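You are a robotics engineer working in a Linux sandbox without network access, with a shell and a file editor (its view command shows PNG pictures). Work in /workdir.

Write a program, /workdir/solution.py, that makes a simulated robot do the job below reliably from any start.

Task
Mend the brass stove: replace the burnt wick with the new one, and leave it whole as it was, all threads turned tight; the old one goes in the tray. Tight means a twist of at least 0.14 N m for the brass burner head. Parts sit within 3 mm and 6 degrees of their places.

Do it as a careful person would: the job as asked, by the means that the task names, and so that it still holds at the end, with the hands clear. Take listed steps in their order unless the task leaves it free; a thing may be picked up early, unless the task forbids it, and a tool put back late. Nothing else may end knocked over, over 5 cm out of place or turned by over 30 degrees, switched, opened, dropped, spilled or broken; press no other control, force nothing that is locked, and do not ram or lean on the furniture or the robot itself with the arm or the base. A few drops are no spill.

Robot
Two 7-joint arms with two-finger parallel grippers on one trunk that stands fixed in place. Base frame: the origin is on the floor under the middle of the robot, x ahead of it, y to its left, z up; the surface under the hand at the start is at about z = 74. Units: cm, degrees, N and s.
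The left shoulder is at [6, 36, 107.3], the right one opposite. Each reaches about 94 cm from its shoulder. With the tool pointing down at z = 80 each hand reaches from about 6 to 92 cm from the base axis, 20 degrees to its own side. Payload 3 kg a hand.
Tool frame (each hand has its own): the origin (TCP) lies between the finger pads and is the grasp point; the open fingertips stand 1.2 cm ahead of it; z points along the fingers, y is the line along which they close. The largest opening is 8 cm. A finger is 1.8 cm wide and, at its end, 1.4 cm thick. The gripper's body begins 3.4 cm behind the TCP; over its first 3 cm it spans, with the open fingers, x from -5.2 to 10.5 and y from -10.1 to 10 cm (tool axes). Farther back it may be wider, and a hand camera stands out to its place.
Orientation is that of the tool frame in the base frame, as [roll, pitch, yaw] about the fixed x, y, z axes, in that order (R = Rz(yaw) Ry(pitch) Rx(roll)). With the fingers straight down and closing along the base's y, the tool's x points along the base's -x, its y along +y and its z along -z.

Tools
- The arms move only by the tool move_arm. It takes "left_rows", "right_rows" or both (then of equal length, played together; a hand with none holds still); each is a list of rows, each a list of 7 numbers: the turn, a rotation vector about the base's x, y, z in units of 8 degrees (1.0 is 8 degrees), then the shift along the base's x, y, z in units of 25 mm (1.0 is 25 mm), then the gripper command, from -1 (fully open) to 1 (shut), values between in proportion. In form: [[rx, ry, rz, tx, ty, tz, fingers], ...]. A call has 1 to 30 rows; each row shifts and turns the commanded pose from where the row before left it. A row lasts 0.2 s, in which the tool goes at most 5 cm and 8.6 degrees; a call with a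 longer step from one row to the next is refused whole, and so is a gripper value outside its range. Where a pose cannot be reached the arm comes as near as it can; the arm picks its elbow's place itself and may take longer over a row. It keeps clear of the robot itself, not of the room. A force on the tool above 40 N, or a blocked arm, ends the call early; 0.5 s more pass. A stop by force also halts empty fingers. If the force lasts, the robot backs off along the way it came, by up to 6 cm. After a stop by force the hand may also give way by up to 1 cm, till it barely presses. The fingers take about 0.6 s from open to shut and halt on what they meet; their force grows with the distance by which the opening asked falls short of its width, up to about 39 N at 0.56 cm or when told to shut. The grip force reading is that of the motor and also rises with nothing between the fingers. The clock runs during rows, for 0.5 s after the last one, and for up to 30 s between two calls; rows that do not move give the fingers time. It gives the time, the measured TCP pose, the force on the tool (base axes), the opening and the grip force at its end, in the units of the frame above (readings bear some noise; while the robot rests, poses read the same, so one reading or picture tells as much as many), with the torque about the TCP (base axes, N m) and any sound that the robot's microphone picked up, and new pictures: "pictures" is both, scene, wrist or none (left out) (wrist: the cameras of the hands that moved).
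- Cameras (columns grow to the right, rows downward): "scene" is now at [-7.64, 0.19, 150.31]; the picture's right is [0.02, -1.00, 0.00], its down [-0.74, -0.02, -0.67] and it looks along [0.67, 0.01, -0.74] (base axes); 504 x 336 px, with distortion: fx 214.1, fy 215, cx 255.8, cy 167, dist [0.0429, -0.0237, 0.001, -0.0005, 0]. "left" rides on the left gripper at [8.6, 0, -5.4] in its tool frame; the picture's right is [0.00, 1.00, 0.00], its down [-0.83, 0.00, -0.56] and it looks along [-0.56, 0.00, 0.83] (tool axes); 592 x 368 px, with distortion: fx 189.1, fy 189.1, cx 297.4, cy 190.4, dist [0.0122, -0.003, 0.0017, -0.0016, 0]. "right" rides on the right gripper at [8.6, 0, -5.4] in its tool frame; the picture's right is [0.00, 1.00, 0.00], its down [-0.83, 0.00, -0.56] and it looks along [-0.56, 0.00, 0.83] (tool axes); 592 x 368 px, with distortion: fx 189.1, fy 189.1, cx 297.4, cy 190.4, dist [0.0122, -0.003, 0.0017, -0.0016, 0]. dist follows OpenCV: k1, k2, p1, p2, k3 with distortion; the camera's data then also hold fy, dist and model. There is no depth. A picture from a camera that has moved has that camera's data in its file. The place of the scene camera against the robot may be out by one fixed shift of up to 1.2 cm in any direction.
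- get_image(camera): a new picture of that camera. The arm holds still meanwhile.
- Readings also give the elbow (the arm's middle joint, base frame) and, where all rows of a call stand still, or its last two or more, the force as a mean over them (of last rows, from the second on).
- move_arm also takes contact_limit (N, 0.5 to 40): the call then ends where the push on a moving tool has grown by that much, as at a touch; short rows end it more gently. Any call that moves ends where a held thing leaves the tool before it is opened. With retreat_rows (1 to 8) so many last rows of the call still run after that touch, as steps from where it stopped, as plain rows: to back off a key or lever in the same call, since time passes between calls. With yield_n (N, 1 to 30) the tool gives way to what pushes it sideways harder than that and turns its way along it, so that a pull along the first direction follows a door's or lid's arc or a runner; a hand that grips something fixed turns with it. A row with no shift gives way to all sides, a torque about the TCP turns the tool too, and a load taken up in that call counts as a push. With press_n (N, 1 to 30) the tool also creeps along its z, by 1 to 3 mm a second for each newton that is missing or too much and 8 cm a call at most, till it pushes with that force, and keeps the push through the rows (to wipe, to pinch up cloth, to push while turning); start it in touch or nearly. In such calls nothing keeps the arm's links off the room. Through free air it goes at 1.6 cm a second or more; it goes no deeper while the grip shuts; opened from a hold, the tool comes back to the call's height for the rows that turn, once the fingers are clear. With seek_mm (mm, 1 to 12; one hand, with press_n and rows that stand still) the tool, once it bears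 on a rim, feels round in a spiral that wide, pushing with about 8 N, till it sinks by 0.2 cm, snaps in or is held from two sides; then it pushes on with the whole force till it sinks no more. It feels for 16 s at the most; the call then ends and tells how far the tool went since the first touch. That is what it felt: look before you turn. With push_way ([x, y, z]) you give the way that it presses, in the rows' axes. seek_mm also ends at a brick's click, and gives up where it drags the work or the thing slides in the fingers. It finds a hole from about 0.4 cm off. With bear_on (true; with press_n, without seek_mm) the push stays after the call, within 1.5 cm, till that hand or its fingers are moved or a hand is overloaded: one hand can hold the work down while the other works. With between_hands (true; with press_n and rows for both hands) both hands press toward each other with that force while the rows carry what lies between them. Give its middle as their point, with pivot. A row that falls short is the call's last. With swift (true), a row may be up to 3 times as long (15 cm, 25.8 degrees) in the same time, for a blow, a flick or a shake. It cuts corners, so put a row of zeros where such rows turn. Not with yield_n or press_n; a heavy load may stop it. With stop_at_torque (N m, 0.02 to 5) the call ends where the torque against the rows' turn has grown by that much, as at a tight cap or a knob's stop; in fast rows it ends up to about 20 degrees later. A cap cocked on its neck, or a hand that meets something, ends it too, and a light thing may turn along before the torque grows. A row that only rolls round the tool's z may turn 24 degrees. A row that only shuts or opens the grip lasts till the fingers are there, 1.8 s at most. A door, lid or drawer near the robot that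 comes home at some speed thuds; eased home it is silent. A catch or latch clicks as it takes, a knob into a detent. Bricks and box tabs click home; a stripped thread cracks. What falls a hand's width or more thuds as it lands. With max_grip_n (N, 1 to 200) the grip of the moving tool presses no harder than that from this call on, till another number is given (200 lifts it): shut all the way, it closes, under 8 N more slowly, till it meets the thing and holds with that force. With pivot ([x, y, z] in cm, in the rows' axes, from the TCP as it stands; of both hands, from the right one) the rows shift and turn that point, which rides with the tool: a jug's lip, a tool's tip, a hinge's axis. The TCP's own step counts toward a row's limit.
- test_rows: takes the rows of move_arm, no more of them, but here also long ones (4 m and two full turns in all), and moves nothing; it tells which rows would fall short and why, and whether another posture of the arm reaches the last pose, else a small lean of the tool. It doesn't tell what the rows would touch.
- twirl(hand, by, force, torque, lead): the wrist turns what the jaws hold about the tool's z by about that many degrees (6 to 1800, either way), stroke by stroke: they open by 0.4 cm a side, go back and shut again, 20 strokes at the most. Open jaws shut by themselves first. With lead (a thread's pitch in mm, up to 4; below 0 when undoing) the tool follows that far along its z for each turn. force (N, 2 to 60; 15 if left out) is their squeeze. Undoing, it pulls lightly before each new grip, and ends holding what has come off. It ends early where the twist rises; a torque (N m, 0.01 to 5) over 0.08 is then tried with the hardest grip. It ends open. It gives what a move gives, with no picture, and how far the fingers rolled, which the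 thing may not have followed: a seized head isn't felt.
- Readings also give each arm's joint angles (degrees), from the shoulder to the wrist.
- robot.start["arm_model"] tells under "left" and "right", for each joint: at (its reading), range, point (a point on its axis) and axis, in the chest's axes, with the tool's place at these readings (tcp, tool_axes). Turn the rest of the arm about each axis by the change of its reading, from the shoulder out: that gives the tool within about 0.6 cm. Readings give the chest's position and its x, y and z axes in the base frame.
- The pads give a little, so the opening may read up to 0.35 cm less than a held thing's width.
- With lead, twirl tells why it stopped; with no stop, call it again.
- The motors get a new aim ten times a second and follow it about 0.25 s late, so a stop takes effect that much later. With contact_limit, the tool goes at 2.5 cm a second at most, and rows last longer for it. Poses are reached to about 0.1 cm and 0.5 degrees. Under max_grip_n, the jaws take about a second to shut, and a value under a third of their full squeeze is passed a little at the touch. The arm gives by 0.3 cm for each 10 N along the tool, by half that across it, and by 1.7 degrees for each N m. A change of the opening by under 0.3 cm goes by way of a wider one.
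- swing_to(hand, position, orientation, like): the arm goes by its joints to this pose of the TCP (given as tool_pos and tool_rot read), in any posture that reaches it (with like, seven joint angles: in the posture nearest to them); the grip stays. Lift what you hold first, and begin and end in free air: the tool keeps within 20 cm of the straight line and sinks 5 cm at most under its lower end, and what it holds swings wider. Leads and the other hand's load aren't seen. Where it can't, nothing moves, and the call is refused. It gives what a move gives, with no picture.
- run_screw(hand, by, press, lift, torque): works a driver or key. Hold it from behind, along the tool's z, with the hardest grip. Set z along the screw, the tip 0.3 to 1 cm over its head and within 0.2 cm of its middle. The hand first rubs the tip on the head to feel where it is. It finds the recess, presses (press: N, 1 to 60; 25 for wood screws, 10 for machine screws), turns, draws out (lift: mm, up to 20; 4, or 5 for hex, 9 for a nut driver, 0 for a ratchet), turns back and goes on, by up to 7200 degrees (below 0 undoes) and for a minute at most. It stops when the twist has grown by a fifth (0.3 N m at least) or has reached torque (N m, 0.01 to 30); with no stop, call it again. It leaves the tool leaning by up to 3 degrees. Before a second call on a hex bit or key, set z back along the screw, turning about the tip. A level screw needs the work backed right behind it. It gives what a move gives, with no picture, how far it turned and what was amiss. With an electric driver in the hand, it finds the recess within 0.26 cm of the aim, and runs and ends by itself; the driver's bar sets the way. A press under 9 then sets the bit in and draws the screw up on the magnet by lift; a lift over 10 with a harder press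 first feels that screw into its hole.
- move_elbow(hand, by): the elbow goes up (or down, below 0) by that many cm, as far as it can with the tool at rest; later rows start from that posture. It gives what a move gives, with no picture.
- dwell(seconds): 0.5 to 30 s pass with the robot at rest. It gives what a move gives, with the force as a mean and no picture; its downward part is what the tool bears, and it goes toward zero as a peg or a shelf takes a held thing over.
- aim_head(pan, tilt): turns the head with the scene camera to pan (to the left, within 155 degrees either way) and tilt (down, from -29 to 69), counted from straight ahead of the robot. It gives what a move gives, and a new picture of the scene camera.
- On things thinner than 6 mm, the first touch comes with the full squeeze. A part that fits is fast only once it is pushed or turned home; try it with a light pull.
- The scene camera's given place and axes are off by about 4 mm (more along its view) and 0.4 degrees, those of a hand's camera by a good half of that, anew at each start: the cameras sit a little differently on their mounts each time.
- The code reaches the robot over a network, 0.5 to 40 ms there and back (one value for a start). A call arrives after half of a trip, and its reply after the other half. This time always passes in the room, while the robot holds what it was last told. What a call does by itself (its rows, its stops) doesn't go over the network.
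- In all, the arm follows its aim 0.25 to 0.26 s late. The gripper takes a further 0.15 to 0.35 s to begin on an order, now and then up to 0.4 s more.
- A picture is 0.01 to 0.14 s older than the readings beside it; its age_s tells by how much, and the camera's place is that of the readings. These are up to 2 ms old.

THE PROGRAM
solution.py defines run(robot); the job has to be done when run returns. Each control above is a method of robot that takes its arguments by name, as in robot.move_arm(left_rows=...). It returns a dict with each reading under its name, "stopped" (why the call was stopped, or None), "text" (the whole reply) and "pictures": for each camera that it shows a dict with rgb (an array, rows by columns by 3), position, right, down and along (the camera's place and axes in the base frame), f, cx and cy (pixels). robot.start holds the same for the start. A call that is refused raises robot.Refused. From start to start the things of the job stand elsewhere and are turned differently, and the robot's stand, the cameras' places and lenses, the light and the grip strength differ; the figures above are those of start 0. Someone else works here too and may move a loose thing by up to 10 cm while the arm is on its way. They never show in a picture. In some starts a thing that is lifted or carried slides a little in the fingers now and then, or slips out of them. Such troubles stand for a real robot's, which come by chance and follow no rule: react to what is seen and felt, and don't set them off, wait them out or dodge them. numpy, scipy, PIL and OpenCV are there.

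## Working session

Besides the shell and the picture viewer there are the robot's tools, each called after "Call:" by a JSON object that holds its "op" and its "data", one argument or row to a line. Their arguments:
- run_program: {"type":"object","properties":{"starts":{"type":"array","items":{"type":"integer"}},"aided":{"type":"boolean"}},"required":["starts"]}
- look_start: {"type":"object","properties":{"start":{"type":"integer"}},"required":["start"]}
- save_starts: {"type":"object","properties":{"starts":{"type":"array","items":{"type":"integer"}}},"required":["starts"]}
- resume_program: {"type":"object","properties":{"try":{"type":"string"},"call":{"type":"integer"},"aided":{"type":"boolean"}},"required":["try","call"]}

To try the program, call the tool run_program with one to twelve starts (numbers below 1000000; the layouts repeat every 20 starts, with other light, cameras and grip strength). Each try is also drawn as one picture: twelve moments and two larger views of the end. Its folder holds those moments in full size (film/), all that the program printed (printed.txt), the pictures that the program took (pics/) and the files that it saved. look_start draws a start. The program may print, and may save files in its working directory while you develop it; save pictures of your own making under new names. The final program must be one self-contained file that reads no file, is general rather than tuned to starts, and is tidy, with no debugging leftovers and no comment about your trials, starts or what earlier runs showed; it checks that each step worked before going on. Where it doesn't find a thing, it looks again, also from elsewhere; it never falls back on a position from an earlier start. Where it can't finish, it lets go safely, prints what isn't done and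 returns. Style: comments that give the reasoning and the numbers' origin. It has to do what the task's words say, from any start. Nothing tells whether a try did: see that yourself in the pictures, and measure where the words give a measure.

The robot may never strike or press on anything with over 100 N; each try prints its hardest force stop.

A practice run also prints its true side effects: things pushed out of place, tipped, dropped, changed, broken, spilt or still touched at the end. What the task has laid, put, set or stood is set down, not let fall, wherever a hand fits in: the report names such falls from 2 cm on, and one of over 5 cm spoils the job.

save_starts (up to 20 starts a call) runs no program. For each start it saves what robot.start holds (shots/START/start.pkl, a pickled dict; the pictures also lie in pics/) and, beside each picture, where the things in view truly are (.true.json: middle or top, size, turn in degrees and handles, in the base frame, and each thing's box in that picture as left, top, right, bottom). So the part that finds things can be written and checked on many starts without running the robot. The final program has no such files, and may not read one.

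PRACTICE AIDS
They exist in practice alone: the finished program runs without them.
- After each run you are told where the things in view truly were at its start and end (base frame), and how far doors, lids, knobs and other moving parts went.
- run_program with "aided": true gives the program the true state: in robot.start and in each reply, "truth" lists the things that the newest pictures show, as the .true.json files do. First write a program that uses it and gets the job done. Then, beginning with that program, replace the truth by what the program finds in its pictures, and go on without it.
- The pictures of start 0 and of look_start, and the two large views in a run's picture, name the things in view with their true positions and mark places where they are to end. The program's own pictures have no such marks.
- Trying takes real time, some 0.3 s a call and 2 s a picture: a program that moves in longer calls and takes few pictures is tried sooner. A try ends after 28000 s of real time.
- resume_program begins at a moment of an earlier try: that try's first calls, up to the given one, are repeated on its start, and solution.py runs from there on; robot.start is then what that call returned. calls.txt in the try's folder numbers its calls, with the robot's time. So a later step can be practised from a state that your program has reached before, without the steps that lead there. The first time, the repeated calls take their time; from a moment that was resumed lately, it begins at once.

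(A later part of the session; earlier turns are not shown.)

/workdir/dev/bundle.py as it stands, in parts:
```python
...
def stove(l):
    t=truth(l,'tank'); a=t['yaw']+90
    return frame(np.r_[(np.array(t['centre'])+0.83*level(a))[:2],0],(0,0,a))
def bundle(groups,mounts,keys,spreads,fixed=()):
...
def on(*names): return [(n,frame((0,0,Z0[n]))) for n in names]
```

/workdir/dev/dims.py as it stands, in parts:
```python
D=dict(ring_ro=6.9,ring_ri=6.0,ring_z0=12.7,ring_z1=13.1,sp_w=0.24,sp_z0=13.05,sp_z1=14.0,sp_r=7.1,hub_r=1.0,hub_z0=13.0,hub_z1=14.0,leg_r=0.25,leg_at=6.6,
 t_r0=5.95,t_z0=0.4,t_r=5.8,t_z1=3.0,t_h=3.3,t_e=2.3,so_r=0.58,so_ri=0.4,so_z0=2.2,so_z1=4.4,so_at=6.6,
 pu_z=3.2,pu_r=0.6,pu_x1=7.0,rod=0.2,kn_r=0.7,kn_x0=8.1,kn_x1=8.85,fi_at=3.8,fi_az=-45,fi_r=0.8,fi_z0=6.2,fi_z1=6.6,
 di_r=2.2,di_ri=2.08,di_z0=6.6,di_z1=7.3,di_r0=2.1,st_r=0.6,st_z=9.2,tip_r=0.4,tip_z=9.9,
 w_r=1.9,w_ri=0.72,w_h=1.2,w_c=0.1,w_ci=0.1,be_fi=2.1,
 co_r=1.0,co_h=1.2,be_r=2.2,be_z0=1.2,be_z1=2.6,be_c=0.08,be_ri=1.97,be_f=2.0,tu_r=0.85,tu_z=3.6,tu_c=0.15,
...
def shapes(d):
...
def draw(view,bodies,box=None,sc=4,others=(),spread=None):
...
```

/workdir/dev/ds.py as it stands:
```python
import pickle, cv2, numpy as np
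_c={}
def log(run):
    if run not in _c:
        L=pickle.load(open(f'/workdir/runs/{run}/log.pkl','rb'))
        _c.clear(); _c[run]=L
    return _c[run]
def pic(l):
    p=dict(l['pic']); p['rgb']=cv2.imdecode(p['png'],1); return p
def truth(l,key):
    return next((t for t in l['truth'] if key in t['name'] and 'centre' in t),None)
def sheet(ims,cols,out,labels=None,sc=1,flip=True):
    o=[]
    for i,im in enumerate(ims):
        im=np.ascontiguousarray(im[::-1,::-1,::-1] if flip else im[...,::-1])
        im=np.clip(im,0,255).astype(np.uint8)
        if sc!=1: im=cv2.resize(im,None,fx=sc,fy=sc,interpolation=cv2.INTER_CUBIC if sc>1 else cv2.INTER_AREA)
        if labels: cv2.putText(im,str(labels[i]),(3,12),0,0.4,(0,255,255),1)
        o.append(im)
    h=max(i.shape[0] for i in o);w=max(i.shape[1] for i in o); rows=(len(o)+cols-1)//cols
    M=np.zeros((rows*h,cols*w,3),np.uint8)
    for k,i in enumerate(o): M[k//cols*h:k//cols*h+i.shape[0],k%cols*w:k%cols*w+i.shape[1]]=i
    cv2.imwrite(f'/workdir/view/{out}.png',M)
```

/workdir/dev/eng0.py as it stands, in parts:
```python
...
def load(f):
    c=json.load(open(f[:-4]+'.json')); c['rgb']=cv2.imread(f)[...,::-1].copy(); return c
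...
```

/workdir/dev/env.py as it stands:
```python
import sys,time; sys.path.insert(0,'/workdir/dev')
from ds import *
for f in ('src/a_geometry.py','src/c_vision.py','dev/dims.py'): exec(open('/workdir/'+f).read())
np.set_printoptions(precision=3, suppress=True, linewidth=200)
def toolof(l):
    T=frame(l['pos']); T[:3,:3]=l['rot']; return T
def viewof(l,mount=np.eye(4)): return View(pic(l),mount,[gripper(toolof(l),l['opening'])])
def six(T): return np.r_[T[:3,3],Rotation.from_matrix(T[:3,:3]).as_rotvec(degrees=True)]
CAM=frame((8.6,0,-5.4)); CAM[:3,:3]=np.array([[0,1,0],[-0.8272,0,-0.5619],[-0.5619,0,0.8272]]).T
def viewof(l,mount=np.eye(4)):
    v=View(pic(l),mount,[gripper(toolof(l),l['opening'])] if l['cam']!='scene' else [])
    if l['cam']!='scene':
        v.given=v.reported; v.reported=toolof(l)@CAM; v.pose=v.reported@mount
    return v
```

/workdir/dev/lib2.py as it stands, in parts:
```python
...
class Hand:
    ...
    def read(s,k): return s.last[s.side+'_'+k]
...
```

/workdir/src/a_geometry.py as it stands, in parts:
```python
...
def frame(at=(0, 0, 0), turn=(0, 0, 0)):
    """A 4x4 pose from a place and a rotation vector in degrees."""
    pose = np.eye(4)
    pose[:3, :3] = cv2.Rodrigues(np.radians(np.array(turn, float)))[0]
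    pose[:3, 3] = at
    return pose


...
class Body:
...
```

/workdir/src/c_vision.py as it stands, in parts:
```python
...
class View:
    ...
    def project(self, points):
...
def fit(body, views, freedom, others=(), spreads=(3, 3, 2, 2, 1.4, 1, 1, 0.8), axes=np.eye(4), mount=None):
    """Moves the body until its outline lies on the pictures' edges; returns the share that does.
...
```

```bash
cd /workdir; for s in 1 2 4 5 6; do echo "== $s"; cut -c1-170 runs/008_start$s/printed.txt | grep -v "^    \[" | head -30; done; grep -n -i "1\.3\|slid" runs/007_start0/printed.txt | cut -c1-160 | head -10
```

```text
== 1
!!MOVED early red plug [85.2, 14.0, 74.6] [85.2, 8.0, 74.6]
grip rest (array([ 2.12, -0.02,  6.34]), 0, -90.0) 0.47 35.1 23.8
put rest dz 0.05
grip outer (array([-0.2 , -0.01,  0.47]), 0, -90.0) 3.68 35.2 47.0
put outer dz 0.00
grip inner (array([-0.07, -0.05,  0.63]), 0, -90.0) 2.17 34.3 68.0
put inner dz -0.10
grip new wick (array([ 0.12, -0.06,  1.19]), 31, -69.0) 3.71 13.8 91.5
put new wick dz -0.12
grip inner (array([-0.21,  0.03,  0.86]), 0, -90.0) 2.18 34.8 111.9
put inner dz 1.43
grip outer (array([-0.25,  0.01,  0.3 ]), 0, -90.0) 3.65 34.5 131.5
put outer dz 0.36
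grip rest (array([1.96, 0.06, 6.36]), 0, -90.0) 0.5 34.5 153.0
put rest dz 0.01
== 2
grip rest (array([ 2.11, -0.05,  6.33]), 0, -90.0) 0.47 32.8 25.9
put rest dz 0.02
grip outer (array([-0.25,  0.01,  0.5 ]), 1, -90.0) 3.66 32.7 49.6
put outer dz 0.00
grip inner (array([-0.07, -0.  ,  0.63]), 0, -90.0) 2.18 32.5 71.3
put inner dz -0.01
grip new wick (array([ 0.14, -0.03,  1.24]), 0, -56.0) 3.7 12.7 94.6
put new wick dz -0.06
grip inner (array([-0.26, -0.01,  0.89]), 0, -90.0) 2.18 32.9 116.2
put inner dz -0.01
grip outer (array([-0.08, -0.  ,  0.51]), 0, -90.0) 3.7 33.1 138.5
put outer dz 0.38
grip rest (array([ 2.06, -0.  ,  6.47]), 0, -90.0) 0.46 33.5 160.6
put rest dz 0.03
== 4
grip rest (array([ 2.16, -0.02,  6.29]), 0, -90.0) 0.48 33.2 22.7
put rest dz -0.02
grip outer (array([-0.03, -0.03,  0.48]), 0, -90.0) 3.67 33.4 45.6
put outer dz -0.00
grip inner (array([-0.05, -0.06,  0.89]), 0, -90.0) 2.14 34.0 68.7
put inner dz -0.05
grip new wick (array([ 0.1 , -0.01,  1.41]), 23, 13.0) 3.65 12.9 91.5
put new wick dz -0.24
grip inner (array([-0.15,  0.05,  0.95]), 0, -90.0) 2.18 33.9 112.0
put inner dz 0.02
grip outer (array([-0.07,  0.01,  0.54]), 0, -90.0) 3.68 33.7 133.1
put outer dz -0.04
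grip rest (array([ 2.03, -0.05,  6.46]), 0, -90.0) 0.48 33.9 154.4
put rest dz 0.07
== 5
grip rest (array([2.11, 0.03, 6.44]), 0, -90.0) 0.49 26.0 23.8
put rest dz -0.02
grip outer (array([-0.05, -0.05,  0.55]), 1, -90.0) 3.69 26.4 47.1
put outer dz -0.03
grip inner (array([-0.1 ,  0.05,  0.78]), 0, -90.0) 2.18 26.6 66.7
put inner dz 0.04
grip new wick (array([0.07, 0.02, 1.17]), 0, -84.0) 3.7 15.0 88.5
put new wick dz 0.04
grip inner (array([-1.5 ,  5.93,  0.85]), 0, -91.0) 0.01 18.8 109.4
!!SLIDE inner first t 111.0 (array([-1.5 ,  5.93,  0.85]), 0, -91.0) -> (array([-1.48,  6.  ,  3.35]), 0, -91.0) op 0.01 at [ 70.42 -34.    79.64]
      * small inner cap [71.9, -28.0, 76.3] -91.0 0 in hand [-1.48  6.    3.35]
FAIL inner
== 6
grip rest (array([2.01, 0.04, 6.3 ]), 0, -90.0) 0.49 39.1 23.4
put rest dz -0.03
grip outer (array([-0.11, -0.02,  0.54]), 0, -90.0) 3.69 39.3 46.3
put outer dz 0.00
grip inner (array([-0.1 , -0.02,  0.77]), 1, -90.0) 2.19 39.4 67.5
put inner dz 0.00
grip new wick (array([-0.  ,  0.05,  1.26]), 0, -80.0) 3.67 14.4 90.9
put new wick dz -0.03
grip inner (array([0.01, 0.  , 0.88]), 0, -90.0) 2.19 38.8 114.0
put inner dz -0.01
grip outer (array([0.15, 0.03, 0.51]), 0, -90.0) 3.67 38.9 135.4
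put outer dz 0.01
grip rest (array([ 2.27, -0.04,  6.31]), 0, -90.0) 0.49 38.9 157.1
put rest dz 0.05
1:      * new wick [48.9, -31.3, 75.5] 170.0 34 in hand [11.48  0.72 32.44]
4:grip      t22 [ 62.77 -12.06  91.07] [179.8, 0.2, 180.0] F [-0.1  1.3  0. ] T [-0.02  0.   -0.02] op 0.46 38.8  
35:put inner t75 [ 61.38 -42.99  75.9 ] [-180.0, 0.0, -179.9] F [-0.3 -0.5 -0.2] T [-0.01 -0.01  0.01] op 2.21 18.5 stopped in row 10 (right hand): the force on
43:undo      t92 [ 60.52 -11.98  86.6 ] [-180.0, 0.1, -30.0] F [-1.3  1.6  9.2] T [-0.06  0.15 -0.07] op 4.33 39.1  
89:      * new wick [48.9, -31.2, 75.5] 170.0 34 in hand [ 11.32 -19.16  15.35]
92:at new wi t246 [ 48.81 -31.36  76.49] [-180.0, 0.0, -90.6] F [ 0.  -0.3 -0.2] T [0.03 0.01 0.  ] op 5.97 0.0  
93:grip      t248 [ 48.82 -31.36  76.5 ] [-180.0, 0.0, -90.6] F [ 0.7 -0.1 -0.5] T [ 0.    0.02 -0.02] op 3.78 15.0  
95:lifted    t250 [ 48.75 -31.33  85.03] [-180.0, 0.0, -90.6] F [ 0.4 -0.5  0.4] T [ 0.02  0.05 -0.02] op 3.78 14.3  
134:do up     t324 [ 60.63 -11.99  85.97] [179.4, 0.2, 149.3] F [-2.8 -3.  11.3] T [ 0.25  0.02 -0.02] op 4.25 39.0  
165:lifted    t385 [ 61.37 -43.04  96.97] [-180.0, -0.1, -179.9] F [-0.4 -0.7  0.2] T [ 0.   -0.01  0.01] op 2.21 19.8  
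```

```bash
cd /workdir; sed -n '38,60p;126,162p' runs/007_start0/printed.txt | cut -c1-200
```

```text
      * brass stove tank [59.7, -12.0, 80.1] -90.0 0 in hand [ 1.49 30.99 16.74]
      * brass burner head [60.5, -12.0, 86.2] -90.0 0 in hand [0.03 0.14 7.79]
      * brass stove tank [59.7, -12.0, 80.1] -90.0 0 in hand [ 0.83  0.16 13.89]
head      t86 [ 60.52 -12.04  86.56] [180.0, 0.1, 150.1] F [0.7 0.  0.2] T [ 0.04  0.01 -0.02] op 4.33 39.0  
broke     t90 [ 60.58 -11.99  86.55] [179.9, 0.3, -170.0] F [-4.7 -1.  20.3] T [-0.08  0.01  0.02] op 4.33 38.8  
undo      t92 [ 60.52 -11.98  86.6 ] [-180.0, 0.1, -30.0] F [-1.3  1.6  9.2] T [-0.06  0.15 -0.07] op 4.33 39.1  
undo      t103 [ 60.54 -12.07  86.18] [180.0, 0.0, -30.2] F [-2.9 -2.3  9.4] T [-0.04  0.05 -0.04] op 4.32 38.4  
      * brass burner head [60.5, -12.0, 86.3] -90.0 0 in hand [-0.02  0.03 -0.24]
      * brass stove tank [59.7, -12.1, 80.1] -90.0 0 in hand [ 0.63 -0.46  5.96]
undo      t115 [ 60.6  -12.06  86.1 ] [180.0, 0.0, -30.2] F [0.4 0.  7. ] T [-0.02  0.15 -0.02] op 4.32 39.1  
undo      t126 [ 60.52 -12.04  86.26] [-179.9, 0.1, -30.4] F [-2.  -0.5  8.2] T [ 0.02  0.08 -0.03] op 4.32 39.4  
      * brass burner head [60.5, -12.0, 86.5] -89.0 0 in hand [ 0.02  0.04 -0.43]
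      * brass stove tank [59.8, -12.1, 80.1] -89.0 0 in hand [ 0.56 -0.42  5.97]
undo      t137 [ 60.53 -12.05  86.13] [179.8, 0.0, -30.2] F [-2.4 -2.5  8.6] T [0.01 0.07 0.05] op 4.29 38.7  
undo      t148 [ 60.56 -12.03  86.27] [179.9, -0.1, -30.5] F [-1.4 -0.4  8.7] T [0.02 0.08 0.04] op 4.31 38.7  
      * brass burner head [60.5, -12.1, 86.6] -88.0 0 in hand [ 0.01  0.01 -0.51]
      * brass stove tank [59.8, -12.1, 80.1] -89.0 0 in hand [ 0.61 -0.37  5.99]
undo      t159 [ 60.56 -12.02  86.11] [179.9, -0.1, -30.6] F [-2.1 -1.  10.4] T [-0.01  0.17  0.02] op 4.27 39.1  
undo      t171 [ 60.56 -12.    86.1 ] [-179.8, -0.2, -30.6] F [0.6 0.4 9.8] T [ 0.01  0.14 -0.01] op 4.27 39.3  
      * brass burner head [60.5, -12.0, 86.6] -88.0 0 in hand [ 0.04  0.01 -0.51]
      * brass stove tank [59.8, -12.1, 80.1] -89.0 0 in hand [ 0.59 -0.45  5.99]
undo      t182 [ 60.57 -12.    86.09] [-179.9, -0.1, -30.8] F [ 0.3 -0.7  7.9] T [-0.01  0.14 -0.01] op 4.3 39.3  
      * brass burner head [60.5, -12.0, 86.6] 92.0 0 in hand [-0.06  0.03 -0.51]
put burne t297 [ 60.32 -12.05  86.89] [179.8, 0.2, -30.7] F [-0.7  0.1 -5.5] T [-0.02  0.05  0.01] op 4.29 39.0 stopped in row 7 (right hand): the force on the tool changed by as much as was asked; th
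      dz 0.19
do up     t301 [ 60.52 -12.08  86.81] [180.0, 0.3, 149.0] F [-1.1 -4.  10.2] T [-0.12 -0.05  0.04] op 4.29 38.8  
      * brass burner head [60.4, -12.0, 86.5] -87.0 0 in hand [0.15 0.01 0.31]
      * brass stove tank [59.7, -12.1, 80.1] -89.0 0 in hand [ 0.73 -0.44  6.71]
do up     t313 [ 60.54 -11.89  85.86] [179.9, 0.4, 149.4] F [-4.3  0.6 10.2] T [-0.05  0.08 -0.04] op 4.27 38.9  
      * brass burner head [60.6, -11.9, 86.5] 93.0 0 in hand [-0.06  0.02 -0.64]
      * brass stove tank [59.8, -11.9, 80.1] -90.0 0 in hand [ 0.67 -0.4   5.75]
do up     t324 [ 60.63 -11.99  85.97] [179.4, 0.2, 149.3] F [-2.8 -3.  11.3] T [ 0.25  0.02 -0.02] op 4.25 39.0  
      * brass burner head [60.6, -12.0, 86.4] -87.0 0 in hand [ 0.02 -0.02 -0.43]
      * brass stove tank [59.8, -12.0, 80.1] -90.0 0 in hand [ 0.73 -0.49  5.86]
do up     t336 [ 60.67 -12.01  85.94] [180.0, 0.2, 149.5] F [-2.7 -2.  11.2] T [-0.08  0.16 -0.04] op 4.29 38.6  
      * brass burner head [60.6, -12.0, 86.3] 93.0 0 in hand [ 0.06 -0.03 -0.36]
      * brass stove tank [59.8, -12.0, 80.1] -90.0 0 in hand [ 0.78 -0.43  5.84]
do up     t348 [ 60.7  -12.06  85.9 ] [180.0, 0.3, 149.5] F [-2.1 -4.6 13.1] T [-0.07  0.16  0.04] op 4.27 39.7  
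      * brass burner head [60.6, -12.0, 86.3] -88.0 0 in hand [ 0.11  0.   -0.4 ]
      * brass stove tank [59.8, -12.0, 80.1] -90.0 0 in hand [ 0.84 -0.41  5.8 ]
!!STOP    t360 [ 60.67 -11.99  85.81] [-179.9, 0.4, 150.9] F [ 0.7 -0.1  0.1] T [-0.04 -0.03 -0.08] op 4.27 38.9 stopped in row 15 (right hand): the torque grew by the amount asked; the commanded pose
do up     t360 [ 60.67 -11.99  85.81] [-179.9, 0.4, 150.9] F [ 0.7 -0.1  0.1] T [-0.04 -0.03 -0.08] op 4.27 38.9 stopped in row 15 (right hand): the torque grew by the amount asked; the commanded pose
      * brass burner head [60.7, -12.0, 86.2] 94.0 0 in hand [-0.03  0.01 -0.39]
      * brass stove tank [59.9, -12.0, 80.1] -90.0 0 in hand [ 0.71 -0.37  5.71]
tight     t361 [ 60.69 -11.98  85.81] [-179.9, 0.5, 149.3] F [-6.6 -4.  19.1] T [-0.09  0.17  0.09] op 4.27 38.8  
tight     t362 [ 60.72 -11.95  85.8 ] [-179.9, 0.6, 147.3] F [-7.4 -4.5 20.4] T [-0.12  0.18  0.14] op 4.27 39.2  
tight     t363 [ 60.78 -11.91  85.84] [-179.9, 0.7, 145.4] F [-6.5 -2.7 19.7] T [-0.13  0.18  0.13] op 4.27 38.9  
tight     t364 [ 60.78 -11.91  85.84] [-179.9, 0.6, 143.7] F [-4.1 -1.7 19.8] T [-0.08  0.01  0.14] op 4.27 39.4  
tight     t364 [ 60.8  -11.9   85.84] [-179.9, 0.7, 141.4] F [-4.4 -2.1 18.8] T [-0.17  0.03  0.22] op 4.27 39.0  
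tight     t365 [ 60.8  -11.9   85.84] [-179.8, 0.7, 139.5] F [-4.8 -1.6 19. ] T [-0.1   0.03  0.22] op 4.27 39.2  
tight     t366 [ 60.81 -11.89  85.83] [179.9, 0.6, 137.6] F [-3.3 -2.  18.9] T [-0.07  0.13  0.23] op 4.27 39.4  
tight     t367 [ 60.82 -11.88  85.83] [179.9, 0.5, 135.6] F [-4.9 -1.4 19.5] T [-0.12  0.01  0.21] op 4.27 38.3  
tight     t368 [ 60.83 -11.87  85.82] [-180.0, 0.5, 133.6] F [-3.9 -2.  19.8] T [-0.14  0.01  0.19] op 4.27 38.5  
tight     t369 [ 60.83 -11.85  85.79] [179.9, 0.5, 131.4] F [-3.5 -1.  20.5] T [-0.14  0.05  0.35] op 4.27 38.6  
      * brass burner head [60.8, -11.8, 86.2] 74.0 0 in hand [ 0.05  0.01 -0.41]
      * brass stove tank [60.1, -11.8, 80.1] -92.0 0 in hand [ 0.57 -0.52  5.68]
      * brass burner head [60.8, -11.8, 86.2] 75.0 0 in hand [-0.05  0.22  7.79]
      * brass stove tank [60.1, -11.8, 80.1] -92.0 0 in hand [ 0.68  0.24 13.89]
      * small inner cap [61.4, -43.0, 75.1] -90.0 0 in hand [ 0.12  0.   16.91]
at inner  t380 [ 61.44 -43.11  75.23] [180.0, -0.2, -179.8] F [0.4 0.3 0.6] T [0.02 0.01 0.  ] op 3.57 0.1 stopped in row 1 (right hand): the force on the tool changed by as much as was asked; the com
```

```bash
cd /workdir; cp -r src dev/src_old; sed -i "s#'src/a_geometry.py','src/c_vision.py'#'dev/src_old/a_geometry.py','dev/src_old/c_vision.py'#" dev/env.py
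cat > /tmp/s5.py <<'E'
exec(open('/workdir/dev/bundle.py').read())
M=pickle.load(open('/workdir/dev/mounts.pkl','rb'))
D.update(be_r=2.19,tu_z=3.6)
S={k:f() for k,f in shapes(D).items()}
ims=[]
for s in (9,12):
    L=log(f'009_start{s}')
    for tag,names in (('over burner',('tank','head','wick')),('grip burner',('tank','head','wick')),('over burnt',('tank','wick')),('bare',('tank',))):
        l=[l for l in L if l['tag']==tag][0]; v=viewof(l,M[s])
        t=Body(S['tank'],stove(l)); fit(t,[v],[1,1,0,0,0,3])
        B=[Body(S[n],t.pose@o) for n,o in on(*names)]
        for b in B: b.pose[2,3]+=0
        c=v.project(t.pose[:3,3]+[0,0,85.5 if 'burner' in tag else 83]).astype(int) if t.pose[2,3]<1 else None
        t=Body(S['tank'],stove(l)@frame((0,0,75.2))); fit(t,[v],[1,1,0,0,0,3]); P=t.pose@frame((0,0,-75.2))
        B=[Body(S[n],P@o) for n,o in on(*names)]
        r=55 if 'grip' in tag else 42
        ims.append(draw(v,B,box=(c[0]-r,c[1]-r,c[0]+r,c[1]+r),sc=400))
sheet(ims,4,'out')
E
python3 /tmp/s5.py
```

```text
(no output)
```

View /workdir/view/out.png

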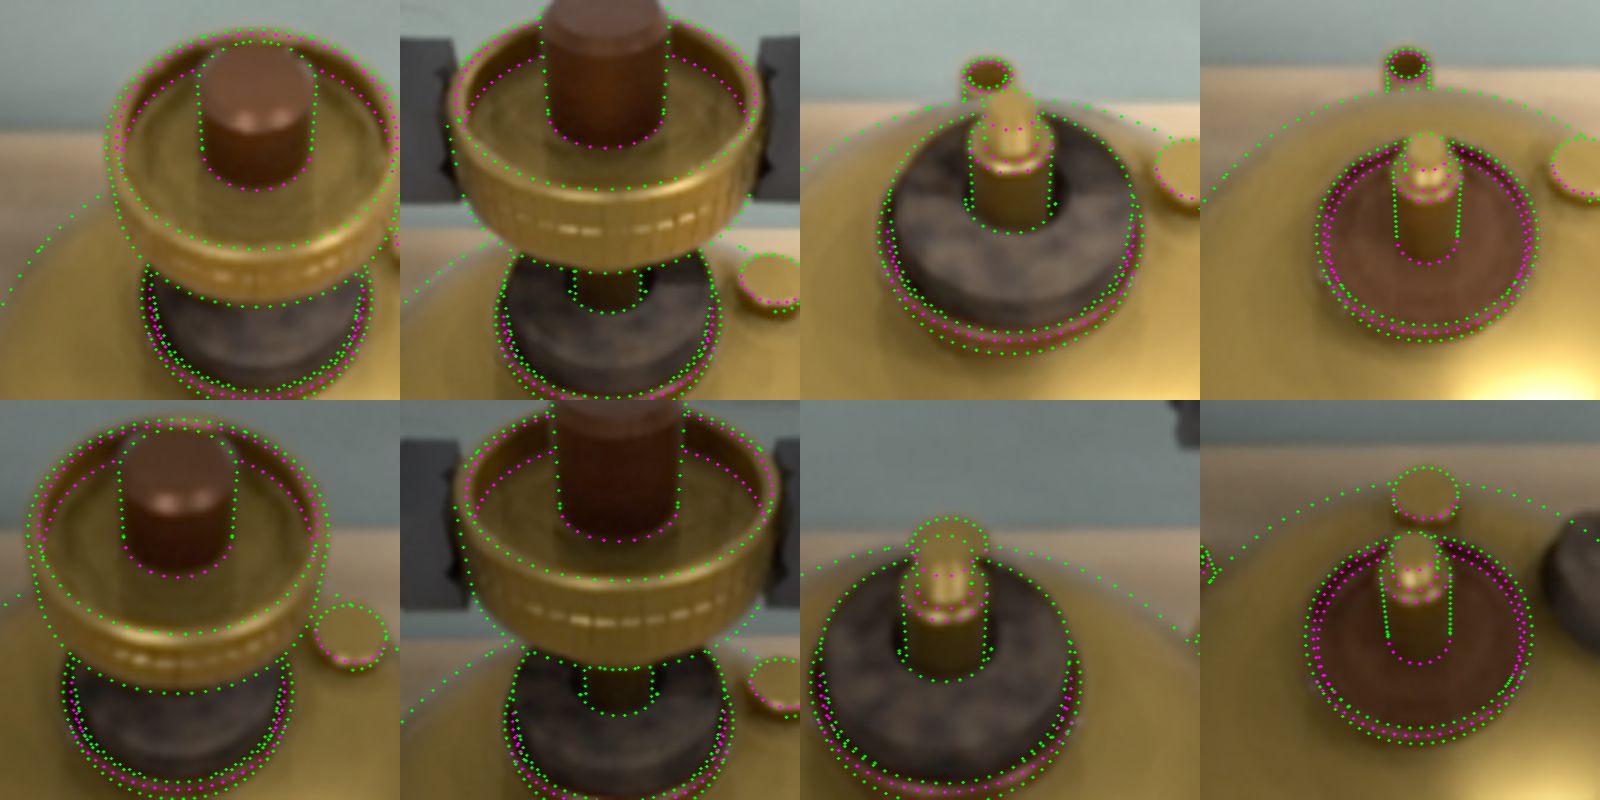

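```bash
cd /workdir; cat > /tmp/s6.py <<'E'
exec(open('/workdir/dev/bundle.py').read())
for s in range(9,19):
    L=log(f'009_start{s}')
    print(s,[(l['tag'],truth(l,'tank')['yaw']+90,truth(l,'tank')['centre'][:2]) for l in L if l['tag'] in('grip burner','held burner','bare') and truth(l,'tank')][:4])
E
python3 /tmp/s6.py; grep -h "undo\|free" runs/009_start12/printed.txt | cut -c1-150;  grep -h "undo\|free" runs/009_start9/printed.txt | cut -c1-150
```

```text
9 [('grip burner', 0.0, [64.7, -2.0]), ('held burner', 5.0, [64.8, -2.2]), ('held burner', 5.0, [64.8, -2.2]), ('bare', 5.0, [64.8, -2.2])]
10 [('grip burner', 0.0, [64.7, -7.1]), ('held burner', 4.0, [64.8, -7.2]), ('held burner', 4.0, [64.8, -7.2]), ('bare', 4.0, [64.8, -7.2])]
11 [('grip burner', -19.0, [57.8, -21.8]), ('held burner', 1.0, [57.7, -22.2]), ('held burner', 1.0, [57.7, -22.2]), ('bare', 1.0, [57.7, -22.2])]
12 [('grip burner', 0.0, [59.7, -12.0]), ('held burner', 59.0, [59.6, -12.2]), ('held burner', 59.0, [59.6, -12.2]), ('bare', 59.0, [59.6, -12.2])]
13 [('grip burner', 0.0, [59.7, 3.2]), ('held burner', 23.0, [64.0, 1.0]), ('held burner', 23.0, [64.0, 1.0]), ('bare', 24.0, [59.8, 7.0])]
14 [('grip burner', 0.0, [54.8, -11.7]), ('held burner', 15.0, [54.7, -11.9]), ('held burner', 15.0, [54.7, -11.9]), ('bare', 15.0, [54.7, -11.9])]
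15 [('grip burner', 0.0, [54.7, -7.1]), ('held burner', 2.0, [54.8, -7.3]), ('held burner', 2.0, [54.8, -7.3]), ('bare', 2.0, [54.8, -7.3])]
16 [('grip burner', 0.0, [59.7, -2.2]), ('held burner', 40.0, [60.2, -2.9]), ('held burner', 40.0, [60.2, -2.9]), ('bare', 40.0, [60.2, -3.0])]
17 [('grip burner', 0.0, [54.7, -7.1]), ('held burner', 33.0, [54.5, -7.1]), ('held burner', 33.0, [54.5, -7.1]), ('bare', 33.0, [54.5, -7.1])]
18 [('grip burner', 0.0, [54.7, -7.0]), ('held burner', 35.0, [54.7, -7.7]), ('held burner', 35.0, [54.7, -7.7]), ('bare', 35.0, [54.8, -7.7])]
undo      t85 [ 60.51 -11.84  86.57] [-179.8, -0.3, -30.2] F [3.7 3.5 8. ] T [-0.1   0.18  0.02] op 4.33 34.2  
undo      t94 [ 60.3  -12.24  86.34] [-179.8, 0.1, -29.9] F [-4.2 -0.9  5.7] T [ 0.   -0.03 -0.02] op 4.29 33.9  
undo      t103 [ 60.6  -11.75  86.39] [-180.0, -0.1, -29.6] F [1.5 3.3 4.6] T [-0.05 -0.1   0.  ] op 4.39 33.9  
undo      t112 [ 60.41 -12.21  86.34] [179.8, -0.1, -30.2] F [-3.  -2.1  6.3] T [-0.01  0.03  0.01] op 4.31 33.9  
undo      t122 [ 60.57 -11.74  86.41] [-179.9, 0.3, -30.4] F [2.6 3.6 7.8] T [-0.1   0.18 -0.03] op 4.35 34.5  
undo      t131 [ 60.52 -12.27  86.46] [180.0, -0.1, -29.7] F [-1.9 -2.   5.8] T [0.01 0.02 0.  ] op 4.32 34.0  
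undo      t140 [ 60.55 -11.72  86.42] [-179.8, 0.1, -30.1] F [2.5 2.5 4. ] T [0.01 0.04 0.  ] op 4.33 34.2  
free      t142 [ 60.48 -11.83  86.42] [-179.9, 0.1, -30.1] F [3.2 3.3 1.6] T [0.03 0.02 0.01] op 4.33 34.0  
undo      t87 [65.57 -1.99 86.68] [-179.9, 0.0, -30.0] F [ 1.2 -0.6  6.1] T [ 0.    0.15 -0.03] op 4.37 30.8  
undo      t96 [65.48 -2.17 86.33] [180.0, -0.2, -30.2] F [-0.1 -0.9  6.1] T [-0.02  0.18  0.  ] op 4.3 31.1  
undo      t105 [65.5  -2.   86.32] [-179.9, 0.1, -29.9] F [2.1 0.1 6.5] T [-0.06  0.19  0.  ] op 4.37 30.8  
undo      t114 [65.4  -2.04 86.34] [179.9, -0.2, -29.7] F [-1.3  0.7  5. ] T [-0.02  0.06 -0.02] op 4.34 31.6  
undo      t124 [65.46 -2.03 86.31] [-179.8, 0.1, -29.9] F [-4.1  0.3  6.5] T [-0.11  0.09  0.01] op 4.36 31.0  
undo      t133 [65.59 -2.1  86.29] [179.7, 0.1, -29.8] F [-2.  -0.2  4.9] T [-0.02  0.06 -0.02] op 4.35 31.3  
undo      t142 [65.69 -2.18 86.28] [-179.8, -0.2, -30.5] F [ 0.6 -0.9  7.9] T [-0.03  0.11 -0.03] op 4.34 31.6  
free      t144 [65.67 -2.19 86.29] [-179.8, -0.2, -30.5] F [ 1.4 -2.1  4.7] T [-0.02  0.1   0.  ] op 4.34 30.7  
```

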